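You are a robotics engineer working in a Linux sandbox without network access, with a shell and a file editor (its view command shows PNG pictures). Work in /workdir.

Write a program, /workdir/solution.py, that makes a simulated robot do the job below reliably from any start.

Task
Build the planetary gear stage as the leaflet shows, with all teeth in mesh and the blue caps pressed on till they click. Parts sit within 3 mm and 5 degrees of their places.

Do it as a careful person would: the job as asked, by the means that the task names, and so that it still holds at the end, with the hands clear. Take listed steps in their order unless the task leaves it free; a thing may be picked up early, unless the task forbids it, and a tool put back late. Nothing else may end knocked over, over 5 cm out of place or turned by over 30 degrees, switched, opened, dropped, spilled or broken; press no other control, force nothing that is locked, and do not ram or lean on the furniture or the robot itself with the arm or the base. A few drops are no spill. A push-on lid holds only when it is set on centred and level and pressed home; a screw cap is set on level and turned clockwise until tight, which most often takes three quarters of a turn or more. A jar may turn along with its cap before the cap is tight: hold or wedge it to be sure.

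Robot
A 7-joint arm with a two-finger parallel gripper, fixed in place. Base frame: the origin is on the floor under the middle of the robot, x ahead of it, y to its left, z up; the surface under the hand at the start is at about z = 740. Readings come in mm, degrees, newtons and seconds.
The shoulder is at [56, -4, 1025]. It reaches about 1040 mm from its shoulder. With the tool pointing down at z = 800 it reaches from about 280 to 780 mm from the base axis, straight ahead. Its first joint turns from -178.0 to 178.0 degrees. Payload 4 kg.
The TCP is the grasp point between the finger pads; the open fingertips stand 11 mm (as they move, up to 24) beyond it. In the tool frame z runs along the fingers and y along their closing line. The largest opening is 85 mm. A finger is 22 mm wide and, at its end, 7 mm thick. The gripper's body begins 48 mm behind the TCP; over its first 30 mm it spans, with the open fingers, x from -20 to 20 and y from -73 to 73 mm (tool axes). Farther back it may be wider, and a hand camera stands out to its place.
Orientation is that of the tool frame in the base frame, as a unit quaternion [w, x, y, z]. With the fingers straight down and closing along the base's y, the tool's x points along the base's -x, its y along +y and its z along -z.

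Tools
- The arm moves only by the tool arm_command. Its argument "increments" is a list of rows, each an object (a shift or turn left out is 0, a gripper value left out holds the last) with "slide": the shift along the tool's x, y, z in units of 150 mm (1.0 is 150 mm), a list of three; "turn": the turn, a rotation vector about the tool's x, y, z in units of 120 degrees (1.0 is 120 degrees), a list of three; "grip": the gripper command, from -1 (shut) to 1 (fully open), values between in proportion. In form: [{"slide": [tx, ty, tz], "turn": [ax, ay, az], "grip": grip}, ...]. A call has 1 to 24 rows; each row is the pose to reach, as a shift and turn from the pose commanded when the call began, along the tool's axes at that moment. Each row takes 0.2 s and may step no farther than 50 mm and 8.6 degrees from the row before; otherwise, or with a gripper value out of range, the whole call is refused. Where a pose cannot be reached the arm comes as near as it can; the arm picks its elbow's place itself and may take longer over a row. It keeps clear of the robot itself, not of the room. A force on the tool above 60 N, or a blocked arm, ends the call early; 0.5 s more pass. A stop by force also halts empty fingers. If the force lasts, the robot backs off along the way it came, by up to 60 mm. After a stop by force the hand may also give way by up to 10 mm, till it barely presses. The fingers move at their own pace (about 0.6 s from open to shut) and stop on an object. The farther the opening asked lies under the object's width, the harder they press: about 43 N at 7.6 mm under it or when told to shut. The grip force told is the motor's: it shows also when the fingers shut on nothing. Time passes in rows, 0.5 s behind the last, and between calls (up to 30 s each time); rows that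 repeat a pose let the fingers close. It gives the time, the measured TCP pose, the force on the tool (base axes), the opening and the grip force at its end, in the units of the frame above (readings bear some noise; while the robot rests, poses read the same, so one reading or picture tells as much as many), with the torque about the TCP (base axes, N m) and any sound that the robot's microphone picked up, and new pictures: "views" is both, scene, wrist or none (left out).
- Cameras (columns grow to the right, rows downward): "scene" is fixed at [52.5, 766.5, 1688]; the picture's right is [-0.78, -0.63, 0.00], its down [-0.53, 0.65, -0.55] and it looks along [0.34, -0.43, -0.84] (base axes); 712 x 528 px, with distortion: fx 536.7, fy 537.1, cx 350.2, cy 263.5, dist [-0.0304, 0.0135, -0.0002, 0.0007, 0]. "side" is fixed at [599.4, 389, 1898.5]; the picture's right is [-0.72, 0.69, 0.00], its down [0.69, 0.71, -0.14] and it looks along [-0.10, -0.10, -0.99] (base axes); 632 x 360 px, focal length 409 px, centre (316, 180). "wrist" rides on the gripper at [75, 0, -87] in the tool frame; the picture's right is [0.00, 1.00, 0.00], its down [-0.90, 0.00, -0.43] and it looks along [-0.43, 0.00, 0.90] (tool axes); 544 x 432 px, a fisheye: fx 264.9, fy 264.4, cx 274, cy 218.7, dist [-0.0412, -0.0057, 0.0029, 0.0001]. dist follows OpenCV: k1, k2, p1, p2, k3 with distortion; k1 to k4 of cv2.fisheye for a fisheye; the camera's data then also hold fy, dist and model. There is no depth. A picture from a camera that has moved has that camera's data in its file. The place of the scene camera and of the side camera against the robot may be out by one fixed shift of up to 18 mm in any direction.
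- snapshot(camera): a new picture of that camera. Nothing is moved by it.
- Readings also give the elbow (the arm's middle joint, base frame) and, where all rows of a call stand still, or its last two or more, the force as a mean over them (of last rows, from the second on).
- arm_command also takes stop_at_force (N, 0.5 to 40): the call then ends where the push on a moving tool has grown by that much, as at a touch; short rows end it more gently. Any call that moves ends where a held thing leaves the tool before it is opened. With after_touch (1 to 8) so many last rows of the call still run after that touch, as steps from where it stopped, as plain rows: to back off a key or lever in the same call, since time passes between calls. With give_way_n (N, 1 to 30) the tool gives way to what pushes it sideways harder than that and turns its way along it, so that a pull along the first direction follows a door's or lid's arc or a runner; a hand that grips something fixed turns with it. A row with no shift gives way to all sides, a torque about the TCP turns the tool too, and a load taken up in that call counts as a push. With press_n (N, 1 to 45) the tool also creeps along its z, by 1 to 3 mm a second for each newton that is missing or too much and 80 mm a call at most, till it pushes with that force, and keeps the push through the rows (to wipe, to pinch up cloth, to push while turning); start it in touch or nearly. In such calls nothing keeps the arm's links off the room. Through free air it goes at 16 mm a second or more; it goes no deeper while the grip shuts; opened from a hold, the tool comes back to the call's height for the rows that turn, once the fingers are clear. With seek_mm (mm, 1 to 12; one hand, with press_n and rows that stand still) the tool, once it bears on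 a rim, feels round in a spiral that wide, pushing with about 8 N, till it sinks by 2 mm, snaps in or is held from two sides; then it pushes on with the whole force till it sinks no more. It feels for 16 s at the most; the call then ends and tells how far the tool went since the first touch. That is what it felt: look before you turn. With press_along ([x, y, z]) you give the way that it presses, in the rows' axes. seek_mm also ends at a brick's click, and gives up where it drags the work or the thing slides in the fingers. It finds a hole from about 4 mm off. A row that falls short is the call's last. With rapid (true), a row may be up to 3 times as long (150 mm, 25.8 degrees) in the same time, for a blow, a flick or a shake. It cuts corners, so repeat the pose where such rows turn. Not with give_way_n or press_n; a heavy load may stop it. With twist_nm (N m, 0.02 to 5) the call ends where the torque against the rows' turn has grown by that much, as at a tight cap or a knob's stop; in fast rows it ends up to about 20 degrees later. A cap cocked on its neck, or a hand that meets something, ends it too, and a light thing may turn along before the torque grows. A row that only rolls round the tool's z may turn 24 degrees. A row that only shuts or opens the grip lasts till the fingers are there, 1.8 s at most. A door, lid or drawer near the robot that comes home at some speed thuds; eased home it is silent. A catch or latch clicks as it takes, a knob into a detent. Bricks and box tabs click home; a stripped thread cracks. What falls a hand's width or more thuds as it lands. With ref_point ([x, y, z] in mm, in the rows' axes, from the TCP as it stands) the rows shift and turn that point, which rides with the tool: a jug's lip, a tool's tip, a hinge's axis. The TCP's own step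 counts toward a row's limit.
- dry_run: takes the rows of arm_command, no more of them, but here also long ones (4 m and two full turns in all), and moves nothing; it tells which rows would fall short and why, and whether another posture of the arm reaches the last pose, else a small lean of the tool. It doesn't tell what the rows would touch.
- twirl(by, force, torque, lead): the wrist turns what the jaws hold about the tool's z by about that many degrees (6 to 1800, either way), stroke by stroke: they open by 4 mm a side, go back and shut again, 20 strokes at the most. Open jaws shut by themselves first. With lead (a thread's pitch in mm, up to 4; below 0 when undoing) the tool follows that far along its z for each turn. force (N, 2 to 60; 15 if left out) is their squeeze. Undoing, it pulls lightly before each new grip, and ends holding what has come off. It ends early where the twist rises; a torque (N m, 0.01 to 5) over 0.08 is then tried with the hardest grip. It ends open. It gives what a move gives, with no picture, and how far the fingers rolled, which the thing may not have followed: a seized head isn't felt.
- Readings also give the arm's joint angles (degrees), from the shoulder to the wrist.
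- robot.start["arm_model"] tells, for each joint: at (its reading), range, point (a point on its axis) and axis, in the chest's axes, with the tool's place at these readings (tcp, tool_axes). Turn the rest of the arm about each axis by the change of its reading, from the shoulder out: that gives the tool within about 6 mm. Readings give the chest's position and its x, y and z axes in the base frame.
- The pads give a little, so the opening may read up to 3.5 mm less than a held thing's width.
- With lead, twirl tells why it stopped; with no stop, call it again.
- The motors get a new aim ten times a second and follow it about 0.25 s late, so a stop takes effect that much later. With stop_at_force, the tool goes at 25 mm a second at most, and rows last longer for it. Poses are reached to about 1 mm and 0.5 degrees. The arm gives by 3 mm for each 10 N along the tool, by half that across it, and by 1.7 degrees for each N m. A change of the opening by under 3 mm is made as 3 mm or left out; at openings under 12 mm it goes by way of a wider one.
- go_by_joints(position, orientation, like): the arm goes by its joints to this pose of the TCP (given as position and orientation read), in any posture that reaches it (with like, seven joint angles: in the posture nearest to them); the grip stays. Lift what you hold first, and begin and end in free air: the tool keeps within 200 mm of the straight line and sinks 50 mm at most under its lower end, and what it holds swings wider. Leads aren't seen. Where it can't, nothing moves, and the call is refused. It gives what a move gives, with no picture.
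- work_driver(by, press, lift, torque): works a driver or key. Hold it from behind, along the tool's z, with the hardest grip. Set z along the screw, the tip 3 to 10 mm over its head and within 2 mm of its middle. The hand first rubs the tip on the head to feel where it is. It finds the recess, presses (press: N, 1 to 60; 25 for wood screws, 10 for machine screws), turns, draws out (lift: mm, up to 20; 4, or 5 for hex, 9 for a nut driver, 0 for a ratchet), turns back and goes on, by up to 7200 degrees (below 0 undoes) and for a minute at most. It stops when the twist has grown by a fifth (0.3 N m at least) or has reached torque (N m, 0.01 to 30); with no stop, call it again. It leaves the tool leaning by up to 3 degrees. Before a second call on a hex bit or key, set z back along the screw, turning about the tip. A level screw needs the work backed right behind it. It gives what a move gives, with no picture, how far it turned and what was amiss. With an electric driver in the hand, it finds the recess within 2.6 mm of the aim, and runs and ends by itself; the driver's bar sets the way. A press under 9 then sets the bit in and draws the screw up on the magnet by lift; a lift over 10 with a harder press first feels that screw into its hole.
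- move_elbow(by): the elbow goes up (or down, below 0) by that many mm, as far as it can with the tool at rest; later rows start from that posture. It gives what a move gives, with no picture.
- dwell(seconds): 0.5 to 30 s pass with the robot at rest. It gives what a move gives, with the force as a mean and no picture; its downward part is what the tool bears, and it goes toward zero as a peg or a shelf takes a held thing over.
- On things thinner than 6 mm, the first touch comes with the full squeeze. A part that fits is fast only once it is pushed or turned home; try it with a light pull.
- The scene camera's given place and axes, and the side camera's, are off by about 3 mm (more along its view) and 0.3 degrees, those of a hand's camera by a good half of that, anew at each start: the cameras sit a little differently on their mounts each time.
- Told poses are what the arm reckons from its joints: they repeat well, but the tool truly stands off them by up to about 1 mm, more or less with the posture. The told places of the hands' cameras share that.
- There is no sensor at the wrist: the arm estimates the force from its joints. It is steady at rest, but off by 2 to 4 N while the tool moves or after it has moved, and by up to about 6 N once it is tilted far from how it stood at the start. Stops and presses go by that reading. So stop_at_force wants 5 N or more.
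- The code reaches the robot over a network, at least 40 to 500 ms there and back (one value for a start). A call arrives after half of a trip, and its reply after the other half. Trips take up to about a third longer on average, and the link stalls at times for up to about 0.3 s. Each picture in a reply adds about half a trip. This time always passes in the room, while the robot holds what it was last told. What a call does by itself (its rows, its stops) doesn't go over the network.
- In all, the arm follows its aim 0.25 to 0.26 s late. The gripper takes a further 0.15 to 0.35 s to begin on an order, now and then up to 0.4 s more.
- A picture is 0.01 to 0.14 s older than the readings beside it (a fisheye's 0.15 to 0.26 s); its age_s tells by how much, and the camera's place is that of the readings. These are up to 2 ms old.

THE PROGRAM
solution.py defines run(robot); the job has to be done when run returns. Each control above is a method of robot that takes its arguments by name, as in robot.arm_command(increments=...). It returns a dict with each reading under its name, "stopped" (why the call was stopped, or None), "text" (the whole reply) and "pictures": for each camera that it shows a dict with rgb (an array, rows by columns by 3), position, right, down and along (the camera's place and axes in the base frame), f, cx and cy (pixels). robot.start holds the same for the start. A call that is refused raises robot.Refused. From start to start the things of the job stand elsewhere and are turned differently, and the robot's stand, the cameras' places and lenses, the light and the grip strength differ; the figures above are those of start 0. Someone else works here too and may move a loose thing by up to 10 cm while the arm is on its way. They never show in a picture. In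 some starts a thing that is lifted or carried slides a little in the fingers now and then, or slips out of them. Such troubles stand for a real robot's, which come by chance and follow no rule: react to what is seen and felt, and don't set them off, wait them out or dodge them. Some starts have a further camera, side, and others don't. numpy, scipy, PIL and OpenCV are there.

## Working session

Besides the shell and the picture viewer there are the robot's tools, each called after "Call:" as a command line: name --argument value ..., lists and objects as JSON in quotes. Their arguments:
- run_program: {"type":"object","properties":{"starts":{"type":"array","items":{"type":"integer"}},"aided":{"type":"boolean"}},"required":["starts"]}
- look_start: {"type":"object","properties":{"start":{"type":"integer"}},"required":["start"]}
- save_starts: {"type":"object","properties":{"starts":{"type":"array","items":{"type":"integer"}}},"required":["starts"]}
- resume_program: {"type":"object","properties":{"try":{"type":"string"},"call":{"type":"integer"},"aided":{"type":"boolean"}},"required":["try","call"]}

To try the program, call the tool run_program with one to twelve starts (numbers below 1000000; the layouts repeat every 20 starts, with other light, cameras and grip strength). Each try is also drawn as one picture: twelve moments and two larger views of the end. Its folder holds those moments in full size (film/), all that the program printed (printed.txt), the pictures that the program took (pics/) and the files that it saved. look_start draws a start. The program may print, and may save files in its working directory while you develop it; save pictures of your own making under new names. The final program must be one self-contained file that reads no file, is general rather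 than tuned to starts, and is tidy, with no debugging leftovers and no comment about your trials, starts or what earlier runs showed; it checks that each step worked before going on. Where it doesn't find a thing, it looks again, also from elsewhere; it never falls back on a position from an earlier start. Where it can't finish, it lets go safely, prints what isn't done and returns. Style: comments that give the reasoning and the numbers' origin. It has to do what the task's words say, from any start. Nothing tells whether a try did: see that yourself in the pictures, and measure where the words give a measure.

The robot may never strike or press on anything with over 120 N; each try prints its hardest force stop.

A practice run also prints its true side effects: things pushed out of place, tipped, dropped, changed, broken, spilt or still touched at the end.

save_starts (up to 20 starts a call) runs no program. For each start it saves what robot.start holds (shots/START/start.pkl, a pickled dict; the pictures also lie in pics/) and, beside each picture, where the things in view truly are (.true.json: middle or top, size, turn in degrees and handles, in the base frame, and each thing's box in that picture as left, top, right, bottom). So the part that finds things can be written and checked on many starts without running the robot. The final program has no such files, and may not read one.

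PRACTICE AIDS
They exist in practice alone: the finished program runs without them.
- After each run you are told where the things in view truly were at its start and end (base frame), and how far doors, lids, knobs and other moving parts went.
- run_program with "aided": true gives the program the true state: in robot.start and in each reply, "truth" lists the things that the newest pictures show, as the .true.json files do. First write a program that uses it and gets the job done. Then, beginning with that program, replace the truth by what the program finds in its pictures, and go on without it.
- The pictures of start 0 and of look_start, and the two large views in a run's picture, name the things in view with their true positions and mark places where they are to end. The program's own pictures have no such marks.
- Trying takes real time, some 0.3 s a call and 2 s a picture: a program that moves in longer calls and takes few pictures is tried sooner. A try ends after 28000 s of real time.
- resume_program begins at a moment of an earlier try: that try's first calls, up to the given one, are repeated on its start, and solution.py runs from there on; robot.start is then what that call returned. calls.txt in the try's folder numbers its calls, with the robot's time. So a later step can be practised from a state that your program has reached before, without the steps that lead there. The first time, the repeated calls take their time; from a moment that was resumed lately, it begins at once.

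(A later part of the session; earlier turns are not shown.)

```bash
cd /workdir && cat src/30_view.py src/40_bench.py
```

```text
# ---------------------------------------------------------------------------------------- pictures

class View:
    """One picture of the wrist camera, with the camera's and the hand's pose at that moment."""

    def __init__(self, picture, tool, opening, mount):
        self.tool, self.camera, self.opening = tool, tool @ mount, opening
        self.focus = np.array([picture["f"], picture["fy"]])
        self.middle = np.array([picture["cx"], picture["cy"]])
        self.lens = np.array(picture["dist"], float)
        self.rgb = np.asarray(picture["rgb"], np.float32)
        self.size = np.array(self.rgb.shape[1::-1])
        smooth = cv2.GaussianBlur(self.rgb, (0, 0), 0.9) + 8       # the offset keeps dark grain from giving colour
        red, blue = np.log(smooth[..., 0] / smooth[..., 1]), np.log(smooth[..., 2] / smooth[..., 1])
        # The green mat is the grey card: colours are taken relative to it, which removes the cast.
        mat = (red < -0.12) & (blue < 0.12) & (red + blue < -0.18) & (smooth[..., 1] > 50)
        if mat.sum() < 500:
            mat = smooth[..., 1] > 20
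        self.red, self.blue = red - np.median(red[mat]), blue - np.median(blue[mat])
        self.balanced = self.rgb / np.median(self.rgb[mat], axis=0)
        self.slopes = {}
        self.on_steel = False       # whether the part looked for is taken to have steel behind it, not the mat

    def colours(self):
        """For the mat and each material, which pixels show it; "open" is all that the hand leaves free."""
        pixels = np.stack(np.meshgrid(*(np.arange(1.5, n, 4) for n in self.size)), -1)
        rays = self.rays(pixels)
        free = self.shows(self.camera.p + 300 * rays, 4) & (rays[..., 2] < -0.5)
        free = cv2.resize(free.astype(np.uint8), tuple(self.size), interpolation=cv2.INTER_NEAREST) > 0
        # The limits lie between the log ratios that the materials have in the wrist camera's pictures.
        other = (np.abs(self.red) > 0.11) | (np.abs(self.blue) > 0.14)
        bronze = (self.red > 0.3) & (self.blue < -0.25)
        red = (self.red > 0.75) & (self.blue > -0.3)
        blue = (self.blue > 0.3) & (self.blue > self.red + 0.2)
        grey = other & ~(bronze | red | blue)
        masks = {"open": free, "mat": ~other, "steel": grey, "dark": grey, "bronze": bronze, "red": red, "blue": blue}
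        return {name: (mask & free).astype(np.float32) for name, mask in masks.items()}

    def from_above(self, grid, *names):
        pixels = self.project(grid).astype(np.float32)
        return [cv2.remap(self.colours[name], pixels, None, cv2.INTER_LINEAR) for name in names]

    def steepness(self, points):
        """Cosine of the angle from the vertical under which points are seen."""
        way = self.camera.p - points
        return way[..., 2] / np.linalg.norm(way, axis=-1)

    def bend(self, angle):
        return angle * (1 + angle ** 2 * np.polyval(self.lens[::-1], angle ** 2))

    def project(self, points):
        local = self.camera.local(points)
        off = np.maximum(np.hypot(local[..., 0], local[..., 1]), 1e-9)
        angle = np.minimum(np.arctan2(off, local[..., 2]), 1.5)
        return local[..., :2] * (self.bend(angle) / off)[..., None] * self.focus + self.middle

    def rays(self, pixels):
        flat = (pixels - self.middle) / self.focus
        off = np.maximum(np.linalg.norm(flat, axis=-1), 1e-9)
        angle = np.interp(off, self.bend(np.linspace(0, 1.5, 600)), np.linspace(0, 1.5, 600))
        local = np.concatenate([flat * (np.sin(angle) / off)[..., None], np.cos(angle)[..., None]], -1)
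        return local @ self.camera.R.T

    def on_level(self, pixels, z):
        rays = self.rays(pixels)
        return self.camera.p + rays * ((z - self.camera.p[2]) / np.minimum(rays[..., 2:], -1e-3))

    def shows(self, points, margin=1.0):
        """Which points lie in the fisheye's round picture and not behind the hand."""
        pixels = self.project(points)
        seen = ((pixels > 3) & (pixels < self.size - 4)).all(-1)
        seen &= np.linalg.norm(pixels - self.size / 2, axis=-1) < self.size[0] / 2 - 6
        eye = self.tool.local(self.camera.p)
        way = self.tool.local(points) - eye + 1e-9
        for low, high in gripper_boxes(self.opening):
            a, b = (low - margin - eye) / way, (high + margin - eye) / way
            enter, leave = np.minimum(a, b).max(-1), np.maximum(a, b).min(-1)
            seen &= ~((enter < leave) & (enter < 1) & (leave > 0))
        return seen

    def slope(self, channel, blur):
        """Gradient of a colour channel, scaled so that a clear edge gives about 1 at any blur."""
        if (channel, blur) not in self.slopes:
            image = self.balanced @ np.float32(CHANNEL_WEIGHTS[CHANNELS[channel]])
            image = cv2.GaussianBlur(image, (0, 0), blur) * (math.hypot(blur, 1.0) / 0.08)
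            self.slopes[channel, blur] = np.dstack(np.gradient(image)[::-1])
        return self.slopes[channel, blur]

    def slope_at(self, pixels, channels, blur):
        """Gradients at pixels of shape (edges, samples, 2), each edge in its own channel."""
        out = np.zeros(pixels.shape, np.float32)
        for channel in np.unique(channels):
            pick = channels == channel
            out[pick] = cv2.remap(self.slope(int(channel), blur), pixels[pick].astype(np.float32), None,
                                  cv2.INTER_LINEAR)
        return out


class Outline:
    """The edges of a part at its pose, as far as one view shows them past the hand and other parts."""

    def __init__(self, view, part, others=(), most=2000):
        rows = part.shape.edges(part.pose.local(view.camera.p), part.pose.R[2, 2], view.on_steel)
        stride = 1 + len(rows) // most
        rows = rows[::stride]
        points = part.pose.place(rows[:, :3])
        seen = view.shows(points)
        for other in set(others) - {part}:
            seen &= ~other.hides(points, view.camera.p)
        self.view = view
        self.points, along = points[seen], rows[seen, 3:6] @ part.pose.R.T
        self.sign, self.weight, self.channel = rows[seen, 6:].T
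        self.length = stride * self.weight.sum()
        self.pixels = view.project(self.points)
        along = view.project(self.points + 0.1 * along) - self.pixels
        along /= np.maximum(np.linalg.norm(along, axis=1, keepdims=True), 1e-9)
        self.inward = np.stack([along[:, 1], -along[:, 0]], 1)
        self.per_mm = np.stack([(view.project(self.points + 0.1 * e) - self.pixels) * 10 for e in np.eye(3)], -1)

    def strength(self, offsets, blur):
        """How much each edge shows when moved by offsets (edges, samples, 2): below 0 speaks against it."""
        slope = self.view.slope_at(self.pixels[:, None] + offsets, self.channel, blur)
        across = slope[..., 0] * self.inward[:, :1] + slope[..., 1] * self.inward[:, 1:]
        aside = np.abs(slope[..., 0] * self.inward[:, 1:] - slope[..., 1] * self.inward[:, :1])
        return np.where(self.sign[:, None] == 0, np.abs(across), across * self.sign[:, None]), aside

    def agreement(self, shifts, blur):
        """Mean edge support, -1 to 1, for each of these shifts of the part (mm, base axes)."""
        rays = self.points - self.view.camera.p
        farther = 1 + rays @ shifts.T / (rays * rays).sum(1, keepdims=True)
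        across, aside = self.strength(shifts @ self.per_mm.transpose(0, 2, 1) / farther[..., None], blur)
        return self.weight @ np.tanh(across - 0.5 * aside * (across > 0)) / self.weight.sum()

    def misfit(self, window):
        """Distance in pixels from each edge to the picture's edge near it, and how far to trust that."""
        steps = np.arange(-window - 0.5, window + 0.51, 0.25)
        across, _ = self.strength(self.inward[:, None] * steps[:, None], 0.7)
        peak = (across[:, 1:-1] >= across[:, :-2]) & (across[:, 1:-1] > across[:, 2:])
        best = (np.where(peak, across[:, 1:-1], 0) * np.exp(-0.5 * (steps[1:-1] / window) ** 2)).argmax(1) + 1
        row = np.arange(len(best))
        height = across[row, best] * peak[row, best - 1]
        # The middle of the slope's hump is steadier than its highest sample.
        hump = np.maximum(across - 0.7 * height[:, None], 0) * (np.abs(steps - steps[best, None]) < 1.1)
        return hump @ steps / np.maximum(hump.sum(1), 1e-6), np.clip(1.5 * height - 0.3, 0, 1)

    def rates(self, frame):
        """Pixels by which each edge moves inward per mm along, and per degree about, the frame's axes."""
        shift = np.einsum("ni,nij->nj", self.inward, self.per_mm)
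        return np.hstack([shift @ frame.R, np.radians(np.cross(self.points - frame.p, shift)) @ frame.R])


def evidence(views, parts, others=(), shifts=np.zeros((1, 3)), blur=0.7, most=200):
    """The mean edge support for each shift of the parts, and how many mm of their edges show."""
    outlines = [Outline(view, part, [*parts, *others], most) for view in views for part in parts]
    outlines = [outline for outline in outlines if len(outline.points) >= 8]
    length = sum(outline.length for outline in outlines)
    total = sum((outline.length * outline.agreement(shifts, blur) for outline in outlines), np.zeros(len(shifts)))
    return total / max(length, 20), length


def search(view, parts, reach, turn=180.0, others=()):
    """Moves the parts as one body to the best-supported pose within reach mm and turn degrees; gives that support."""
    first, others = parts[0], set(others) - set(parts)
    pixel = np.linalg.norm(first.pose.p - view.camera.p) / view.focus[0]
    turn = min(turn, first.shape.period / 2)
    count = math.ceil(math.radians(turn) * min(first.shape.radius, 40) / max(pixel, 0.7))
    # First the place, at a few turns only; then every turn, close to that place.
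    coarse = np.clip(pixel, reach / 8, reach)
    shift = np.zeros(3)
    for step, steps, turns in ((coarse, round(reach / coarse), min(count, 5)), (0.6 * coarse, 1, count)):
        line = np.arange(-steps, steps + 1) * step
        shifts = shift + [(x, y, 0.0) for x in line for y in line]
        moves = [turning(first.pose.p, angle * first.pose.R[:, 2]) for angle in np.linspace(-turn, turn, 2 * turns + 1)]
        support = np.array([evidence([view], [part.moved(move) for part in parts], others, shifts)[0]
                            for move in moves])
        best_move, best_shift = np.unravel_index(support.argmax(), support.shape)
        shift = shifts[best_shift]
    for part in parts:
        part.pose = Pose(shift) @ moves[best_move] @ part.pose
    return support.max()


def refine(views, parts, doubt, others=(), mount_doubt=(0,) * 6):
    """Moves the parts as one body to the least-squares fit of their edges; gives the share explained.

    doubt: how far they may be out in x, y, z (mm) and about x, y, z (degrees); 0 holds that fixed.
    mount_doubt: the same for the camera on its mount, in the camera's axes; the views are corrected.
    """
    doubt = np.maximum(np.array([*doubt, *mount_doubt], float), 1e-4)
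    moved = np.zeros(12)
    for window in (5.0, 4.0, 3.0) * bool(max(mount_doubt)) + (2.5, 2.0, 1.5, 1.25, 1.0, 1.0):
        normal, pull = np.diag(doubt ** -2), -moved * doubt ** -2
        hits = total = 0.0
        pivot = Pose(parts[0].pose.p)
        for view in views:
            for part in parts:
                outline = Outline(view, part, [*parts, *others])
                if len(outline.points) < 12:
                    continue
                gap, trust = outline.misfit(window)
                rows = np.hstack([outline.rates(pivot), -outline.rates(view.camera)])
                # Neighbouring samples share their errors, so each counts as good to a pixel only.
                weight = outline.weight * trust / (1 + (2.5 * gap / window) ** 2)
                normal += rows.T @ (rows * weight[:, None])
                pull += rows.T @ (gap * weight)
                hits += outline.weight @ ((trust > 0.3) & (np.abs(gap) < 0.8))
                total += outline.weight.sum()
        change = np.linalg.solve(normal, pull)
        moved += change
        for part in parts:
            part.pose = Pose(change[:3]) @ turning(pivot.p, change[3:6]) @ part.pose
        for view in views:
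            view.camera = view.camera @ Pose(change[6:9], spin(change[9:]))
    return hits / max(total, 1e-6)


# ------------------------------------------------------------------------- finding parts in pictures

COUNTS = {"carrier": 1, "bearing": 2, "sun": 1, "bush": 4, "planet": 4, "ring": 1, "plate": 1, "cap": 4,
          "hub": 1, "star": 1}
GRID = 2.5          # cell size of all top-down maps
# Levels of edge support.  A part that is not there stays under CHANCE.  Lying steel shows few edges and gives
# about 0.4; a standing part gives 0.6 from afar and 0.7 from close by.
CHANCE, RECOGNISED, GLIMPSED, SEEN = 0.3, 0.36, 0.45, 0.55


def level_grid(middle, half, z, spacing=GRID):
    line = np.arange(-half, half + 1, spacing)
    return np.stack(np.meshgrid(middle[0] + line, middle[1] + line, [z], indexing="ij"), -1)[:, :, 0]


def band_mean(image, inner, outer):
    """Mean of a top-down image over a ring of these radii (mm) round each cell."""
    line = np.arange(-math.ceil(outer / GRID), math.ceil(outer / GRID) + 1) * GRID
    radius = np.hypot(line[:, None], line)
    kernel = ((radius >= inner) & (radius <= outer)).astype(np.float32)
    return cv2.filter2D(image, -1, kernel / kernel.sum(), borderType=cv2.BORDER_CONSTANT)


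def patches(view, kind):
    """Places where a patch of the part's colour and size lies on the mat, as (worth, place, view)."""
    shape = SHAPES[kind]
    grid = level_grid(view.camera.p, 1.5 * (view.camera.p[2] - BENCH_Z), BENCH_Z + shape.level)
    colour, mat, free = view.from_above(grid, shape.colour, "mat", "open")
    inside = (56, 65) if kind == "ring" else (0.4 * shape.radius, 0.85 * shape.radius)
    outside = (shape.radius + 3, shape.radius + 9)
    seen = band_mean(free, *inside)
    core = band_mean(colour, *inside) / (seen + 1e-3)
    halo = band_mean(mat, *outside) / (band_mean(free, *outside) + 1e-3)
    fit = cv2.GaussianBlur(core + halo - 1, (0, 0), 1.0) * (seen > 0.75)
    peaks = (fit == ndimage.maximum_filter(fit, int(shape.radius / GRID) * 2 + 1)) & (fit > 0.35)
    return [(worth, raised(p, BENCH_Z), view)
            for worth, p in zip((fit * seen ** 2 * view.steepness(grid) ** 2)[peaks], grid[peaks])]


def overlap(a, b):
    return apart(a.pose.p, b.pose.p) < 0.8 * (a.shape.radius + b.shape.radius)


def detect(views):
    """The parts that the views show upright on the mat; of each kind the surest, up to its number."""
    support = {}
    for kind in sorted(COUNTS, key=lambda kind: -SHAPES[kind].radius):
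        tried = []
        for _, p, view in sorted((patch for view in views for patch in patches(view, kind)), key=lambda c: -c[0]):
            guess = Part(kind, upright(p))
            # Two views of a place are enough, and none is needed where a part is sure already.
            if (sum(overlap(guess, other) for other in tried) < 2
                    and not any(support[other] > 0.78 and overlap(guess, other) for other in support)):
                tried.append(guess)
                support[guess] = search(view, [guess], 5 + guess.shape.radius / 7)
    parts = []
    for part in sorted(support, key=support.get, reverse=True):
        if (support[part] > GLIMPSED and not any(overlap(part, other) for other in parts)
                and sum(other.kind == part.kind for other in parts) < COUNTS[part.kind]):
            parts.append(part)
    log("detect", len(views), " ".join(f"{p.kind}:{support[p]:.2f}" for p in parts))  # DEV
    return parts


def blobs(mask, grid, shape):
    """The patches of a top-down mask that are large enough for this shape, as (middle, doubt of that)."""
    labels, count = ndimage.label(ndimage.binary_closing(ndimage.binary_opening(mask, np.ones((2, 2))), iterations=3))
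    least = 0.5 * shape.radius * min(shape.height, 2 * shape.radius)        # a quarter of its side view
    found = [grid[labels == label] for label in range(1, count + 1)]
    return [(cells.mean(0), min(10 + GRID * len(cells) ** 0.5 / 3, 40))
            for cells in sorted(found, key=len, reverse=True) if len(cells) * GRID ** 2 > least]


def changes(before, now, grids):
    """Where two pictures from about the same place differ; each is sampled on its own top-down grid."""
    old, new = (cv2.remap(cv2.GaussianBlur(view.balanced, (0, 0), 0.8), view.project(grid).astype(np.float32), None,
                          cv2.INTER_LINEAR) for view, grid in zip((before, now), grids))
    slack = np.ones((3, 3))         # the pictures may be out of register by a cell
    excess = np.maximum(new - cv2.dilate(old, slack), cv2.erode(old, slack) - new).max(-1)
    excess = np.maximum(excess, np.maximum(old - cv2.dilate(new, slack), cv2.erode(new, slack) - old).max(-1))
    return (excess > 0.12) & before.shows(grids[0], 4) & now.shows(grids[1], 4)


def attitudes(shape):
    """Ways in which a part can lie, so close that its far ends differ by 4.5 mm: lists of turns about one axis."""
    step = np.clip(math.degrees(4.5 / max(shape.radius, shape.height / 2)), 6, 20)
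    steepest = 48 if shape.radius > 40 else 90 if shape.reversible else 180     # wide discs cannot stand on edge
    for tilt in np.linspace(0, steepest, 1 + round(steepest / step)):
        face_on = shape.period and abs(math.cos(math.radians(tilt))) > 0.8
        turns = np.linspace(0, shape.period, 5 if face_on else 1, endpoint=False)
        for way in np.linspace(0, 360, max(1, round(360 * math.sin(math.radians(tilt)) / step)), endpoint=False):
            yield [spin(tilt * towards(way)) @ spin([0, 0, turn]) for turn in turns]


def worth(support, length):
    """Ranks poses that show different edges: each mm counts by what it has above the support that chance gives."""
    return length * (support - CHANCE)


def climb(views, part, others):
    """Shifts and turns a part, in ever smaller steps, for as long as its edges fit the pictures better."""
    shape = part.shape
    neighbours = np.array(list(itertools.product((0, -1, 1), repeat=3)))
    for index, step in enumerate((2.0, 2.0, 1.3, 1.3, 0.8)):
        angle = math.degrees(step / max(shape.radius, shape.height / 2))
        about = np.arange(0, shape.period, angle) if index == 1 else (angle, -angle) if shape.period else ()
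        turns = [(0, 0, 0), (angle, 0, 0), (-angle, 0, 0), (0, angle, 0), (0, -angle, 0), *[(0, 0, a) for a in about]]
        moves = [turning(part.middle, part.pose.R @ turn) for turn in turns]
        blur = 1.2 if step > 1 else 0.7
        tried = np.array([worth(*evidence(views, [part.moved(move)], others, step * neighbours, blur, 120))
                          for move in moves])
        best_move, best_shift = np.unravel_index(tried.argmax(), tried.shape)
        part.pose = Pose(step * neighbours[best_shift]) @ moves[best_move] @ part.pose


def recognise(views, kind, resting_places, room_at, others):
    """The pose of a part that may lie in any way, and its support.

    resting_places gives, for the part's body in some attitude, the places that its middle may have;
    room_at tells how far points are from anything that it could lean on.
    """
    shape, guesses = SHAPES[kind], []
    for turns in attitudes(shape):
        middles = resting_places((shape.body - shape.middle) @ turns[0].T)
        usual = np.median(middles, axis=0)
        tried = []
        for R in turns:
            part = Part(kind, Pose(usual - R @ shape.middle, R))
            fit = worth(*evidence(views, [part], (), middles - usual, 1.2, 80))
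            tried.append((fit.max(), part.moved(Pose(middles[fit.argmax()] - usual))))
        guesses.append(max(tried, key=lambda guess: guess[0]))
    finalists = []
    for _, part in sorted(guesses, key=lambda guess: -guess[0]):
        if len(finalists) < 8 and not any(np.linalg.norm(part.middle - other.middle) < 5
                                          and part.pose.R[:, 2] @ other.pose.R[:, 2] > 0.9 for other in finalists):
            finalists.append(part)
    merit = {}
    for part in finalists:
        climb(views, part, others)
        refine(views, [part], (3, 3, 3, 6, 6, 6), others)
        # A small part looks much alike in many attitudes, but it needs a prop to lean, and cannot cut through things.
        if room_at(part.body) > 3:
            part.settle()
            refine(views, [part], (3, 3, 1, 0, 0, 6), others)
        cut = max([0] + [-other.distance(part.body).min() - 1.5 for other in others if part.pose.tilt > 12])
        merit[part] = worth(*evidence(views, [part], others))[0] * math.exp(-cut / 10)
        log("    finalist", part.middle, round(part.pose.tilt), *np.hstack(evidence(views, [part], others)), cut, merit[part])  # DEV
    best = max(merit, key=merit.get)
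    if shape.reversible and best.pose.tilt > 90:
        best = best.moved(turning(best.middle, 180 * best.pose.R[:, 0]))
    return best.pose, evidence(views, [best], others)[0][0]


# ---------------------------------------------------------------------------------------- the bench

class Bench:
    """What stands where: the parts, the leaflet, and clutter, which is whatever else is not bare mat."""
    LEAFLET_HALF_WIDTH, LEAFLET_HEIGHT, LEAFLET_LEAN = 210.0, 265.0, 27.0       # an A3 sheet on its stand
    CLUTTER_HEIGHT = 16.0                                                       # that of the white block

    def __init__(self):
        self.grid = level_grid((400, 250), 900, BENCH_Z)        # all that the arm reaches ahead and to its left
        self.mat, self.seen, self.leaflet = np.zeros((3, *self.grid.shape[:2]), np.float32)
        self.clutter = np.zeros(self.grid.shape[:2], bool)
        self.parts = []

    def cell(self, points):
        cells = np.rint((points[..., :2] - self.grid[0, 0, :2]) / GRID).astype(int)
        return tuple(np.moveaxis(np.clip(cells, 0, len(self.grid) - 1), -1, 0))

    def add(self, view):
        """Steep views hide the least behind tall things, so they outvote slanting ones."""
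        steep = view.steepness(self.grid)
        near = steep > 0.5
        pixels = np.clip(np.rint(view.project(self.grid[near])).astype(int), 0, view.size - 1)
        for total, image in ((self.mat, "mat"), (self.seen, "open")):
            total[near] += view.colours[image][pixels[:, 1], pixels[:, 0]] * steep[near] ** 6

    def bare(self):
        return self.mat > 0.5 * self.seen + 1e-6

    def mat_near(self, point):
        return self.bare()[apart(self.grid, point) < 100].mean()

    def map_obstacles(self, carrier):
        self.clutter = ~self.bare()
        for part in self.parts:         # 12 mm take in its shadow and the mat that it hides
            self.clutter &= apart(self.grid, part.middle) > part.shape.radius + 12
        self.clutter = ndimage.binary_opening(self.clutter, np.ones((5, 5)))
        # The leaflet's foot: a straight edge as long as the sheet, with mat before it and beside it.
        sign = np.where(self.bare(), -1, self.seen > 0).astype(np.float32)
        offsets, near = level_grid((0, 0), 260, 0.0), apart(self.grid, carrier.pose.p) < 400
        feet = []
        for yaw in bearing_of(carrier.pose.p) + np.arange(-60, 61, 2):
            depth, side, _ = np.moveaxis(upright((0, 0, 0), yaw).local(offsets), -1, 0)
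            sheet = (depth > 0) & (depth < 40) & (np.abs(side) < self.LEAFLET_HALF_WIDTH)
            round_it = (depth > -20) & (depth < 40) & (np.abs(side) < self.LEAFLET_HALF_WIDTH + 40) & ~sheet
            fit = cv2.filter2D(sign, -1, np.float32(sheet / sheet.sum() - round_it / round_it.sum()))[near]
            feet.append((fit.max(), upright(self.grid[near][fit.argmax()], yaw)))
        depth, side, _ = np.moveaxis(max(feet, key=lambda foot: foot[0])[1].local(self.grid), -1, 0)
        slope = np.clip(depth / math.tan(math.radians(self.LEAFLET_LEAN)), 0, self.LEAFLET_HEIGHT)
        self.leaflet = np.float32(slope * (np.abs(side) < self.LEAFLET_HALF_WIDTH) * (depth < 200))

    def heights(self, without=None, clutter=True):
        """Map of how high things stand above the bench."""
        heights = np.maximum(self.leaflet, np.float32(self.clutter * clutter * self.CLUTTER_HEIGHT))
        for part in set(self.parts) - {without}:
            points = part.pose.place(part.shape.skin)
            np.maximum.at(heights, self.cell(points), np.float32(points[:, 2] - BENCH_Z))
        return heights

    def room_gauge(self, without=None):
        """A function for the distance (mm) from the nearest of some points to any obstacle; below 0 they are in one."""
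        outside, inside = (ndimage.distance_transform_edt(mask) * GRID for mask in (~self.clutter, self.clutter))
        from_clutter = outside - inside
        leaflet = cv2.dilate(self.leaflet, np.ones((5, 5)))

        def room(points):
            cells, z = self.cell(points), points[:, 2] - BENCH_Z
            least = min(np.maximum(from_clutter[cells], z - self.CLUTTER_HEIGHT).min(),
                        np.where(leaflet[cells] > 0, (z - leaflet[cells]) / 2, np.inf).min())
            for part in set(self.parts) - {without}:
                near = points[np.linalg.norm(points - part.middle, axis=1) < part.shape.radius + part.shape.height + 60]
                least = part.distance(near).min(initial=least)
            return least
        return room

    def route(self, start, goal, obstacles, radius):
        """A smooth, short track that keeps a disc of this radius off the obstacles as far as that can be done."""
        t = np.linspace(0, 1, 61)
        ranges, bearings = zip(*((apart(p, SHOULDER), bearing_of(p)) for p in (start, goal)))
        arc = np.array([polar(np.interp(s, (0, 1), ranges), np.interp(s, (0, 1), bearings), 0) for s in t])
        waves = np.sin(np.outer((1, 2, 3), math.pi * t))
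        amplitudes = np.array(list(itertools.product(*(np.arange(-n, n + 1) * 0.05 for n in (10, 5, 3)))))
        tracks = arc + (amplitudes @ waves)[..., None] * np.cross(UP, goal - start)
        free = cv2.distanceTransform(np.uint8(~obstacles), cv2.DIST_L2, 3).clip(0, 200) * GRID
        gap = free[self.cell(tracks)] - radius
        out = apart(tracks, SHOULDER)
        # Any heading is in reach between 330 and 640 mm from the shoulder.
        overreach = np.maximum(0, np.maximum(min(330, *ranges) - out, out - max(640, *ranges)))
        cost = 1 + 5 * np.exp(-np.maximum(gap, -10) / 20) + overreach
        return tracks[(cost[:, 1:] * apart(tracks[:, 1:], tracks[:, :-1])).sum(1).argmin()]

    def strays(self, view, part):
        """Patches of the part's colour that nothing known accounts for; then those in small clutter."""
        shape = part.shape
        grid = level_grid(view.camera.p, 1.1 * (view.camera.p[2] - BENCH_Z), BENCH_Z + min(shape.height / 2, 20))
        stray = view.from_above(grid, shape.colour)[0] > 0.5
        ground = view.on_level(view.project(grid), BENCH_Z)
        for other in self.parts:
            if not other.lost and (other.shape.colour == shape.colour or shape.colour in ("steel", "dark")):
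                stray[stray] = ~other.hides(ground[stray], view.camera.p, margin=6)
        labels, _ = ndimage.label(self.clutter)
        large = self.clutter & (np.bincount(labels.ravel())[labels] * GRID ** 2 > 15000)    # leaflet, floor
        return [blobs(stray & ~ndimage.binary_dilation(mask, iterations=7)[self.cell(ground)], grid, shape)
                for mask in (self.clutter, large)]

    def resting_places(self, part, place, reach, column):
        """For `recognise`: the part near the place and lowered till it bears, or with its foot in the column."""
        cells = level_grid(place, reach, 0.0, 2.0).reshape(-1, 3)
        cells = cells[apart(cells, place) <= reach]
        # Things are made thinner by a cell, or a part that leans on one would come to rest on top of it.
        floors = [cv2.erode(self.heights(part, clutter), np.ones((3, 3))) for clutter in (False, True)]

        def places(body):
            under = self.cell(cells[:, None] + body)
            middles = [cells + np.outer((floor[under] - body[:, 2]).max(1) + BENCH_Z, UP) for floor in floors]
            return np.unique(np.vstack([*middles, column + part.shape.middle]), axis=0)
        return places
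```

```bash
cd /workdir && cat src/50_scout.py src/60_hand.py
```

```text
# ----------------------------------------------------------------------------- moving and searching

class Scout:
    """Moves the hand over the bench and finds things with its camera."""
    LOOK_Z = BENCH_Z + 228      # camera height of overhead looks: the fingertips then clear the finished stage

    def __init__(self, robot):
        self.arm, self.bench = Arm(robot), Bench()
        told = robot.start["pictures"]["wrist"]
        axes = Rotation.from_matrix(np.stack([told["right"], told["down"], told["along"]], 1)).as_matrix()
        self.mount = self.arm.tool.inverse() @ Pose(told["position"], axes)
        self.stack = []                     # the carrier and what sits on it, in the order of fitting
        self.held = self.in_hand = None     # the part in the fingers and its pose in the tool frame
        self.last_sight = None              # the newest overhead view of the sound stack, and the carrier's pose in it

    @property
    def carrier(self):
        return self.stack[0]

    def view(self):
        return View(self.arm.reply["pictures"]["wrist"], self.arm.tool, self.arm.opening, self.mount)

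    def body(self, opening):
        points = hand_points(round(opening))
        return np.vstack([points, self.in_hand.place(self.held.shape.body)]) if self.held else points

    def travel(self, p, heading, lean, opening=None, look=False):
        """Up, across, and down to this pose or to the lowest safe one above it.

        A part is carried low and over bare mat, so that it comes to no harm and hits nothing should it fall.
        """
        arm, bench = self.arm, self.bench
        heights = bench.heights()
        # An empty hand, 70 mm in radius, goes round tall things only.
        too_high, radius = (5, self.held.shape.radius) if self.held else (90, 70)
        track = bench.route(arm.aim.p, p, heights > too_high, radius)
        heading = heading_at(p, heading)
        way = np.r_[0, np.cumsum(apart(track[1:], track[:-1]) + 1e-6)]
        count = math.ceil(max(way[-1] / 40, math.hypot(heading - arm.heading, lean - arm.lean) / 7))
        share = np.linspace(0, 1, 3 * count + 1)
        places = np.stack([np.interp(share, way / way[-1], axis) for axis in track.T], 1)
        places[:, 2] = np.interp(share, (0, 1), (arm.aim.p[2], p[2]))
        headings = np.interp(share, (0, 1), (arm.heading - bearing_of(arm.aim.p), heading - bearing_of(p)))
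        headings += [bearing_of(place) for place in places]
        leans = np.interp(share, (0, 1), (arm.lean, lean))
        # 12 mm over what is known, and more with a part, which may sink or tip in the fingers;
        # also over any loose part, wherever someone may have put it since.
        clearance = 12 + (self.held.shape.radius / 3 if self.held else 0)
        lowest = max([50, *(part.shape.height + 15 for part in set(bench.parts) - set(self.stack))])
        floor = BENCH_Z + np.maximum(cv2.dilate(heights, np.ones((9, 9))) + clearance, lowest)
        body = np.vstack([self.body(width) for width in {arm.opening, opening or arm.opening}])
        for k, place in enumerate(places):
            for change in sorted(range(-45, 46, 3), key=abs) + [0]:         # the least change of lean that is in reach
                if k == 0 or reachable(raised(place, max(place[2], BENCH_Z + 110)), headings[k], leans[k] + change):
                    break
            leans[k] += change
            points = body @ hand_axes(headings[k], leans[k]).T
            place[2] = max(place[2], (floor[bench.cell(points + place)] - points[:, 2]).max())
        end = places[-1].copy()
        places[:, 2] = ndimage.maximum_filter1d(places[:, 2], 5)
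        stops = [*zip(places[::3], headings[::3], leans[::3]), (end, headings[-1], leans[-1])]
        if self.held is None and opening is not None and stops[0][0][2] > arm.aim.p[2] + 1:
            arm.go(stops[0])        # the fingers move only once they are clear of things
        arm.go(*stops, opening=opening, look=look)

    def regain_posture(self):
        """Back to the posture for which `reachable` holds."""
        arm = self.arm
        if self.stack and arm.contorted():
            log("  POSTURE", arm.reply["joint angles"])  # DEV
            with contextlib.suppress(Mishap):
                self.travel(parking_place(bearing_of(arm.tool.p)), arm.heading, 0)
            if arm.tool.p[2] > BENCH_Z + 190:       # a move by joints may sink by 50 mm
                arm.raise_elbow()

    def look_from(self, eye, opening=None):
        """A picture with the camera at this place, or as near to it as the arm reaches."""
        heading = bearing_of(eye)
        eye = polar(np.clip(apart(eye, SHOULDER), 315, 820), heading, eye[2])
        stops = [(eye - hand_axes(heading, lean) @ self.mount.p, heading, lean) for lean in range(0, 46, 3)]
        self.travel(*next((stop for stop in stops if reachable(*stop)), stops[-1]), opening=opening, look=True)
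        return self.view()

    def tour(self, z):
        """Overlapping pictures of the whole mat, always going on to the nearest station that lies over it."""
        choice = stations = {(distance, bearing, lean) for distance, lean in ((430, 8), (620, 14))
                             for bearing in range(-60, 121, 26)}
        while choice:
            distance, bearing, lean = min(choice, key=lambda s: apart(polar(s[0], s[1], z), self.arm.tool.p))
            stations = stations - {(distance, bearing, lean)}
            self.travel(polar(distance, bearing, z), bearing, lean, opening=85, look=True)
            yield self.view()
            choice = [s for s in stations if self.bench.mat_near(polar(s[0] + 60, s[1], z)) > 0.25]

    def survey(self):
        """Maps the bench.  The hand passes above all parts and before the leaflet, which stands beyond them."""
        arm, bench, views = self.arm, self.bench, []
        arm.raise_elbow()
        for z in (955, 925):
            for view in self.tour(z):
                bench.add(view)
                views.append(view)
            parts = detect(views)
            if len(parts) == sum(COUNTS.values()):
                break
        bench.parts = parts
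        self.stack = [part for part in parts if part.kind == "carrier"]
        if not self.stack:
            raise GiveUp("the carrier is not to be seen")
        bench.map_obstacles(self.carrier)

    def calibrate(self):
        """Measures how the camera sits on the hand, from pictures of the carrier at three headings and two heights."""
        self.find_carrier()
        views, places, p = [], [], self.carrier.pose.p
        for z, turn in ((935, 0), (935, 130), (845, 130), (845, 0), (845, -130), (935, -130)):
            self.travel(raised(p, z), bearing_of(p) + turn, 0, look=True)
            views.append(self.view())
            search(views[-1], self.stack, 10, 6)
            places.append(self.carrier.pose.p[:2])
        # A sideways error of the mount turns with the hand and makes the carrier seem to go round a circle.
        rows = np.vstack([np.hstack([np.eye(2), -view.tool.R[:2, :2]]) for view in views])
        x, y, *error = np.linalg.lstsq(rows, np.ravel(places), rcond=None)[0]
        self.carrier.pose.p[:2] = x, y
        for view in views:
            view.camera = view.tool @ Pose([*error, 0]) @ self.mount
        share = refine(views, self.stack, (5, 5, 1, 0, 0, 5), mount_doubt=(2, 2, 2, 0.3, 0.3, 0.3))
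        mount = views[0].tool.inverse() @ views[0].camera
        log("calib", share, np.array(error), mount.p, spin_of(self.mount.R.T @ mount.R), self.carrier.pose.p, self.carrier.pose.yaw)  # DEV
        [keep(view, "calib", self.stack) for view in views]  # DEV
        if share < 0.6:
            raise Mishap("the pictures of the carrier do not agree")
        self.mount = mount

    def see_stack(self, view, others=()):
        """Brings the stack into line with this picture; tells whether it shows there."""
        poses = [part.pose for part in self.stack]
        share = refine([view], self.stack, (2, 2, 0, 0, 0, 0.15), others)
        if share < 0.4:         # pushed by more than the 2.5 mm that the fit takes in
            search(view, self.stack, 8, 8, others)
            share = refine([view], self.stack, (2, 2, 0, 0, 0, 1), others)
        log("  stack", self.carrier.pose.p - poses[0].p, wrap(self.carrier.pose.yaw - poses[0].yaw), share)  # DEV
        if share > 0.35:        # the true pose explains half of the edges or more, a wrong one a fifth
            return True
        for part, pose in zip(self.stack, poses):
            part.pose = pose
        return False

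    def find_carrier(self):
        """Looks for the carrier from high above where it was, then all over the mat, and moves the stack there."""
        first = [self.look_from(raised(self.carrier.pose.p, self.LOOK_Z + 70))]
        for view in itertools.chain(first, self.tour(955)):
            for _, p, _ in sorted(patches(view, "carrier"), key=lambda patch: apart(patch[1], self.carrier.pose.p)):
                move = Pose(raised(p - self.carrier.pose.p, 0))
                stack = [part.moved(move) for part in self.stack]
                support = search(view, stack, 12)
                log("  carrier", stack[0].pose.p - self.carrier.pose.p, support)  # DEV
                if support > 0.45:
                    for part, seen in zip(self.stack, stack):
                        part.pose = seen.pose
                    return
        raise GiveUp("the carrier is gone")

    def overlook(self):
        """An overhead picture of the stack, wherever that stands by now."""
        for _ in range(3):
            view = self.look_from(raised(self.carrier.pose.p, self.LOOK_Z))
            if self.see_stack(view):
                return view
            self.find_carrier()
        raise Mishap("the stack does not look as it should")

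    def changed_places(self, shape):
        """Where the stack looks different from when it was last in order."""
        before, pose = self.last_sight
        view = self.look_from(raised(self.carrier.pose.p, self.LOOK_Z))
        self.see_stack(view)        # this may fail: a fallen plate hides most of it
        cells = level_grid((0, 0), 110, 45.0, GRID / 2)
        changed = changes(before, view, (pose.place(cells), self.carrier.pose.place(cells)))
        keep(view, "changes", self.stack, extra=dict(changed=changed, before=(pose.p, pose.R)))  # DEV
        changed = cv2.blur(np.float32(changed), (3, 3))[::2, ::2] > 0.3
        return blobs(changed, self.carrier.pose.place(cells[::2, ::2]), shape)[:3]

    def likely_places(self, part):
        """Places, each with its doubt, where a lost part may be: near its last place first, then anywhere."""
        last = part.pose.p
        nearest_first = functools.partial(sorted, key=lambda place: apart(place[0], last))
        view = self.look_from(raised(last, self.LOOK_Z + 70), opening=85)
        keep(view, "wide", [p for p in self.bench.parts if not p.lost], extra=dict(kind=part.kind, last=last))  # DEV
        clear, cluttered = self.bench.strays(view, part)
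        yield from nearest_first(clear)
        if apart(last, self.carrier.pose.p) < 220:      # as far as a part bounces and rolls
            yield from self.changed_places(part.shape)
        yield last, 20
        yield from nearest_first(cluttered)
        for view in self.tour(955):
            for places in self.bench.strays(view, part):
                yield from nearest_first(places)

    def examine(self, part, place, reach, column, again):
        """Fits a lost part's pose to four close pictures of a place; tells whether it is there.

        A second look is taken from the other side, and is content with less.
        """
        part.pose = upright(raised(place, BENCH_Z))
        under = self.bench.heights(part)[apart(self.bench.grid, place) < part.shape.radius + 20].max()
        height = under + part.shape.height + 130        # the fingertips, 100 mm under the camera, stay above it
        side = bearing_of(place) + 180 * again
        views = [self.look_from(part.pose.p + height * (UP + slant * towards(side + way)), opening=85)
                 for slant, way in ((0, 0), (0.4, 0), (0.45, 100), (0.45, -100))]
        least = CHANCE if again else RECOGNISED
        if again and apart(place, self.carrier.pose.p) < self.carrier.shape.radius:
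            least = GLIMPSED        # edges that may have either sign agree by chance more often
            for view in views:
                view.on_steel = True
        others = [other for other in self.bench.parts if not other.lost and apart(other.pose.p, place) < 150]
        places = self.bench.resting_places(part, place, reach, column[apart(column, place) < reach + 10])
        [keep(view, "find", [part], others, extra=dict(place=place, reach=reach, column=column, truth=truth(self.arm), clutter=np.packbits(self.bench.clutter))) for view in views]  # DEV
        part.pose, support = recognise(views, part.kind, places, self.bench.room_gauge(part), others)
        log("  FIND", part.kind, place, reach, "->", part.middle, round(part.pose.tilt), support, nearest_truth(self.arm, part))  # DEV
        if part.pose.tilt < 8 and abs(part.pose.p[2] - self.carrier.pose.p[2]) < 3:
            part.pose = upright(raised(part.middle, self.carrier.pose.p[2]), part.pose.yaw)
        twin = any(other.kind == part.kind and np.linalg.norm(other.middle - part.middle) < 8 for other in others)
        return support > least and not twin

    def find(self, part, column):
        """Searches for a lost part, however it lies.  column: where its foot is if it fell onto its pin or seat."""
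        last = part.pose
        for again in (False, True):
            tried = []
            for place, reach in self.likely_places(part):
                if not any(apart(place, other) < 12 for other in tried):
                    tried.append(place)
                    if self.examine(part, place, reach, column, again):
                        part.lost = False
                        return
                    part.pose = last
        raise GiveUp(f"a {part.kind} is not to be found")


# ---------------------------------------------------------------------------- taking and setting down

# width: of the part between the pads.  station: where along its axis the fingertips end.  aside: how far
# from that axis.  phase: the hand's heading against the part's own, where that matters.
Grip = collections.namedtuple("Grip", "width station aside phase", defaults=(0.0, None))
# side: of the axis, for a grip that is aside.  shift: of the pads along their width, off the part's middle.
Grasp = collections.namedtuple("Grasp", "grip heading lean side shift", defaults=(0.0,))

# For fitting, the fingertips end just above whatever surrounds the seated part.  The ring is wider than the
# jaws and is held by its wall.  Its 5 N pry the pads apart unless they cover all of the wall's height, and
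# unless the inner pad, three pitches wide, faces a gap, so that both its edges bite on a tooth.
FIT_GRIPS = {"bearing": Grip(35, 5), "sun": Grip(15, 52), "bush": Grip(16, 14), "planet": Grip(26, 15.5),
             "ring": Grip(14, 0.4, aside=59, phase=0), "plate": Grip(44, 8, phase=45), "cap": Grip(18, 3.5),
             "hub": Grip(40, 6), "star": Grip(40, 4, phase=90)}
# For moving a part on the bench they reach as low as they can, and round the middle of one that lies.
LOW_GRIPS = {**FIT_GRIPS, "bearing": Grip(35, 1.5), "sun": Grip(15, 45), "bush": Grip(16, 8), "planet": Grip(44, 2),
             "plate": Grip(44, 8), "cap": Grip(18, 1.5), "hub": Grip(40, 3), "star": Grip(40, 1.5, phase=90)}
SIDE_GRIPS = {**FIT_GRIPS, "bearing": Grip(35, 5.5), "sun": Grip(15, 48), "bush": Grip(16, 17), "planet": Grip(44, 7),
              "hub": Grip(40, 8), "star": Grip(38, 6)}
SPARE = 5.0                 # each finger's distance from a part that it goes past
LEANS = (-50, 60)           # between these only a fingertip's corner can touch the bench (measured by touch)


def grasp_point(part, pose, grasp):
    """Where the TCP is when the hand has the part in this grasp."""
    grip, R = grasp.grip, hand_axes(grasp.heading, grasp.lean)
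    if pose.tilt > 135:
        pose = turning(pose.place(part.shape.middle), 180 * pose.R[:, 0]) @ pose
    axis = pose.R[:, 2]
    aside = np.cross(axis, np.cross(R[:, 1], axis))
    tips = pose.p + grip.station * axis + grasp.side * grip.aside * aside + grasp.shift * R[:, 0]
    if pose.tilt < 45:
        # A slanting pad, 22 mm wide, covers most of the part with its lower corner at the station.
        slant = R[:, 0] @ axis
        tips += 11 * (slant * R[:, 0] + abs(slant) * (1 - abs(slant)) * axis)
    reserve = 1.0 if pose.tilt > 1 else 0.0     # the height of a part that lies is less sure
    tips[2] = max(tips[2], BENCH_Z + reserve + 11 * abs(R[2, 0]))
    return tips - tip_length(grip.width) * R[:, 2]


def resting_lean(axis, lean):
    """The lean at which a part with this axis (tool frame) is set down, and whether it then stands.

    The wrist can turn a part by a quarter turn or so at a time: one that is upside down is laid on its side.
    """
    standing = math.degrees(math.atan2(axis[0], -axis[2]))
    for choice in (standing, wrap(standing + 90), wrap(standing - 90)):
        if LEANS[0] - 2 <= choice <= LEANS[1] + 2:
            return choice, choice == standing
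    return lean, False


class Handler(Scout):
    """Takes parts and sets them down."""

    def __init__(self, robot):
        super().__init__(robot)
        self.failed_grasps = []         # the tool's poses

    def stands(self, part):
        return part.pose.tilt < 1 and abs(part.pose.p[2] - self.carrier.pose.p[2]) < 3

    def span(self, part, grip):
        """The opening with which the fingers go round a part."""
        return (2 * part.shape.radius if part.pose.tilt > 135 else grip.width) + 2 * SPARE

    def grasps(self, part, grips, leans, shifts):
        """All grasps of these kinds in which the pads close square to the part's axis."""
        pose, axis = part.pose, part.pose.R[:, 2]
        for grip in grips:
            headings = np.arange(0, 360, 10) + (bearing_of(pose.p) if self.stands(part) else direction_of(axis))
            if grip.phase is not None and self.stands(part):
                headings = pose.yaw + grip.phase + np.arange(0, 359, part.shape.period)
            # On a boss close above a wider disc the pads cannot lie along the axis.
            on_boss = grip.width < 2 * part.shape.radius - 3 and grip.station < part.shape.level + 3
            for heading, lean in itertools.product(headings, leans):
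                slant, askew, _ = np.abs(axis @ hand_axes(heading, lean))
                if askew < 0.15 and (slant < 0.7 or not on_boss):
                    for side, shift in itertools.product((1, -1) if grip.aside else (1,), shifts):
                        yield Grasp(grip, heading_at(pose.p, heading), lean, side, shift)

    def best_grasp(self, part, grips, leans, shifts, limit):
        """The grasp in reach that costs least, or None if all cost more than the limit.

        Costs are counted in mm of missing room round the hand: turning and leaning cost little, a grasp
        that has failed, or from which the part cannot be stood up, much, and touching something most.
        """
        options = []
        for grasp in self.grasps(part, grips, leans, shifts):
            _, heading, lean, _, shift = grasp
            tool = Pose(grasp_point(part, part.pose, grasp), hand_axes(heading, lean))
            if reachable(tool.p, heading, lean) and reachable(tool.p + UP * 70, heading, lean):
                axis = part.pose.R[:, 2] @ tool.R
                final, stands = resting_lean(axis, lean)
                failures = sum(np.linalg.norm(tool.p - other.p) < 5 and np.abs(np.diag(tool.R.T @ other.R)).min() > 0.9
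                               for other in self.failed_grasps)
                cost = (abs(heading - bearing_of(tool.p)) / 60 + (abs(lean) + 2 * abs(final)) / 15 + abs(shift)
                        + (lean ** 2 + final ** 2) / 1000 + 20 * abs(axis[1]) + 15 * failures
                        + 30 * (not stands) + 20 * (part.pose.tilt > 135 and final == lean))
                options.append((cost, grasp, tool))
        room_at, best = self.bench.room_gauge(part), None
        for cost, grasp, tool in sorted(options, key=lambda option: option[0]):
            if cost < limit:
                room = room_at(tool.place(hand_points(round(self.span(part, grasp.grip)))))
                cost += max(0, 12 - room) + 20 * max(0, 1 - room)
                if cost < limit:
                    best, limit = grasp, cost
                    note = room  # DEV
        best and log("  grasp", part.kind, f"range {apart(part.pose.p, SHOULDER):.0f} tilt {part.pose.tilt:.0f} room {note:.1f} turn {best.heading - bearing_of(part.pose.p):.0f} lean {best.lean} shift {best.shift}", best.grip[:2])  # DEV
        return best

    def see_standing(self, part, views, reach, turn):
        """Measures a part that is thought to stand on the mat."""
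        seen = Part(part.kind, upright(raised(part.pose.p, self.carrier.pose.p[2]), part.pose.yaw))
        others = [other for other in self.bench.parts if other is not part and apart(other.pose.p, part.pose.p) < 120]
        support = search(views[-1], [seen], reach, turn, others)
        share = refine(views, [seen], (3, 3, 0.8 * (len(views) > 1), 0, 0, 5), others)
        log("  see", seen.pose.p - part.pose.p, wrap(seen.pose.yaw - part.pose.yaw), support, share)  # DEV
        keep(views[-1], "pick", [seen])  # DEV
        if support < SEEN:
            part.lost = True
            raise Mishap(f"the {part.kind} is not where it was")
        part.pose = seen.pose

    def take(self, part, *choices):
        """Closes the fingers on a part; tells whether there is a grasp for it among these choices."""
        arm, grasp, standing = self.arm, self.best_grasp(part, *choices), self.stands(part)
        if grasp and standing:
            views = [self.look_from(raised(part.pose.p, self.LOOK_Z), opening=self.span(part, grasp.grip))]
            self.see_standing(part, views, 7, 180)
            grasp = self.best_grasp(part, *choices)
        if grasp is None:
            return False
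        stop = lambda up=0.0: (grasp_point(part, part.pose, grasp) + UP * up, grasp.heading, grasp.lean)
        self.failed_grasps.append(Pose(stop()[0], hand_axes(grasp.heading, grasp.lean)))      # until it holds
        self.travel(*stop(), opening=self.span(part, grasp.grip))
        if standing:
            arm.go(stop(part.shape.height - grasp.grip.station + 8), look=True)
            self.see_standing(part, views + [self.view()], 2.5, 4)
        blocked = arm.feel(stop(), 8) and arm.feel(stop(), 8) and arm.tool.p[2] > stop()[0][2] + 2.5
        if not blocked:
            arm.stay(opening=0)
        # The opening reads up to 3.5 mm under the width; a part that lies askew may offer another width.
        slack = 2.5 if standing and grasp.grip.phase is None else 7
        if blocked or not grasp.grip.width - slack - 1.5 < arm.opening < grasp.grip.width + slack:
            arm.stay(opening=self.span(part, grasp.grip))
            part.lost = not standing
            raise Mishap(f"the fingers did not get the {part.kind}")
        self.failed_grasps.pop()
        self.held, self.in_hand = part, arm.tool.inverse() @ part.pose
        arm.held_width, arm.sounds = arm.opening, ""
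        arm.pace = 0.3 if grasp.grip.aside else 1.0     # what is held at one side must not be jerked
        self.bench.parts.remove(part)
        # The pads have centred the part and set it square.
        axis = self.in_hand.R[:, 2]
        self.in_hand = turning(self.in_hand.p, np.degrees(np.cross(axis, axis * [1, 0, 1]))) @ self.in_hand
        log("  in hand", self.in_hand.p, arm.opening, arm.reply["gripper_force"])  # DEV
        self.in_hand.p[1] = -grasp.side * grasp.grip.aside
        return True

    def let_go(self, spare=SPARE):
        """Opens the fingers; the part is then taken to be where they had it."""
        arm, part = self.arm, self.held
        part.pose = arm.tool @ self.in_hand
        self.bench.parts.append(part)
        self.held = arm.held_width = None
        arm.stay(opening=min(85, arm.opening + 1 + 2 * spare))
        arm.back_off()

    def carry_point(self, p, heading, lean):
        """Where the TCP is when the held part's foot is at p."""
        return p - hand_axes(heading, lean) @ self.in_hand.p

    def free_spot(self, lean, stands):
        """The stop at which the held part rests on open mat nearby, where the hand can take it again in any way."""
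        arm, part, room_at = self.arm, self.held, self.bench.room_gauge()
        body, options = self.body(arm.opening + 2 * SPARE), []
        wanted = part.shape.radius + 45 if stands else max(part.shape.radius, part.shape.height / 2) + 75
        for distance, bearing in itertools.product(range(400, 641, 20), np.arange(-60, 121, 2.5)):
            spot = polar(distance, bearing, self.carrier.pose.p[2])
            cost = max(0, wanted - room_at(spot[None])) + apart(spot, arm.tool.p) / 25
            # A part that still lies is laid across the line from the robot: the hand leans best in that way.
            options += [(cost + abs(bearing + turn - arm.heading) / 100, spot, bearing + turn)
                        for turn in ((0, 90, -90) if stands else (90, -90))]
        for _, spot, heading in sorted(options, key=lambda option: option[0]):
            R = hand_axes(heading, lean)
            points = self.in_hand.place(part.shape.body) @ R.T
            p = spot - raised(R @ self.in_hand.place(part.shape.middle), points[:, 2].min())
            # Such a part is taken next from the side of its top, at a lean of 45 degrees.
            again = 0 if stands else -45 * np.sign(towards(heading) @ R @ self.in_hand.R[:, 2])
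            if all(reachable(p + UP * up, heading, angle) and room_at(body @ hand_axes(heading, angle).T + p) > 10
                   for angle in (lean, again) for up in (0, 70)):
                return p, heading, lean
        raise GiveUp("there is no room on the mat")

    def set_down(self):
        """Puts the held part on the mat, upright if the wrist can turn it so."""
        arm, part = self.arm, self.held
        if apart(arm.tool.p, self.carrier.pose.p) < 130:
            # It may be threaded on a pin, and caught there: then it is left, and not dragged up with the carrier.
            clear = arm.here(max(3, BENCH_Z + 100 - (arm.tool @ self.in_hand).place(part.shape.body)[:, 2].min()))
            if arm.feel(clear, 15) and arm.feel(clear, 10):
                self.let_go(2)
                part.lost = True
                raise Mishap(f"the {part.kind} is caught")
        lean, stands = resting_lean(self.in_hand.R[:, 2], arm.lean)
        p, heading, lean = self.free_spot(lean, stands)
        log("  SET DOWN", part.kind, p, f"turn {heading - bearing_of(p):.0f} lean {lean:.0f}", stands)  # DEV
        self.travel(p, heading, lean)
        for _ in range(2):      # a stop well above the mat may be no more than the force reading's drift
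            if not arm.feel((p - UP * 4, arm.heading, lean), 6) or arm.tool.p[2] < p[2] + 3:
                break
        self.let_go()
        part.pose = upright(raised(part.pose.p if stands else part.middle, self.carrier.pose.p[2]), part.pose.yaw)
        part.lost = not stands

    def fetch(self, part):
        """Brings a part that is too far out, lies, or fell onto something, to stand on open mat."""
        if self.stands(part):
            tables, leans = [LOW_GRIPS], range(0, 44, 3)
        else:
            tables = [SIDE_GRIPS] if 45 <= part.pose.tilt <= 135 else [LOW_GRIPS, FIT_GRIPS]
            leans = range(LEANS[0], LEANS[1] + 1, 5)
        if not self.take(part, {table[part.kind] for table in tables}, leans, (0, 6, -6), math.inf):
            raise GiveUp(f"a {part.kind} lies out of reach")
        self.set_down()

    def recover(self):
        """Brings arm and hand into order: notes where a part left the fingers, or sets down what they still hold."""
        arm, part = self.arm, self.held
        arm.straighten()
        if part:
            arm.held_width = None
            arm.stay(4, opening=0)
            if arm.opening > 5:
                arm.held_width = arm.opening
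            else:
                place = raised((arm.tool @ self.in_hand).p, BENCH_Z)
                part.pose, part.lost = upright(place + UP * self.bench.heights()[self.bench.cell(place)]), True
                self.bench.parts.append(part)
                self.held = None
        self.regain_posture()
        if self.held:
            self.set_down()
```

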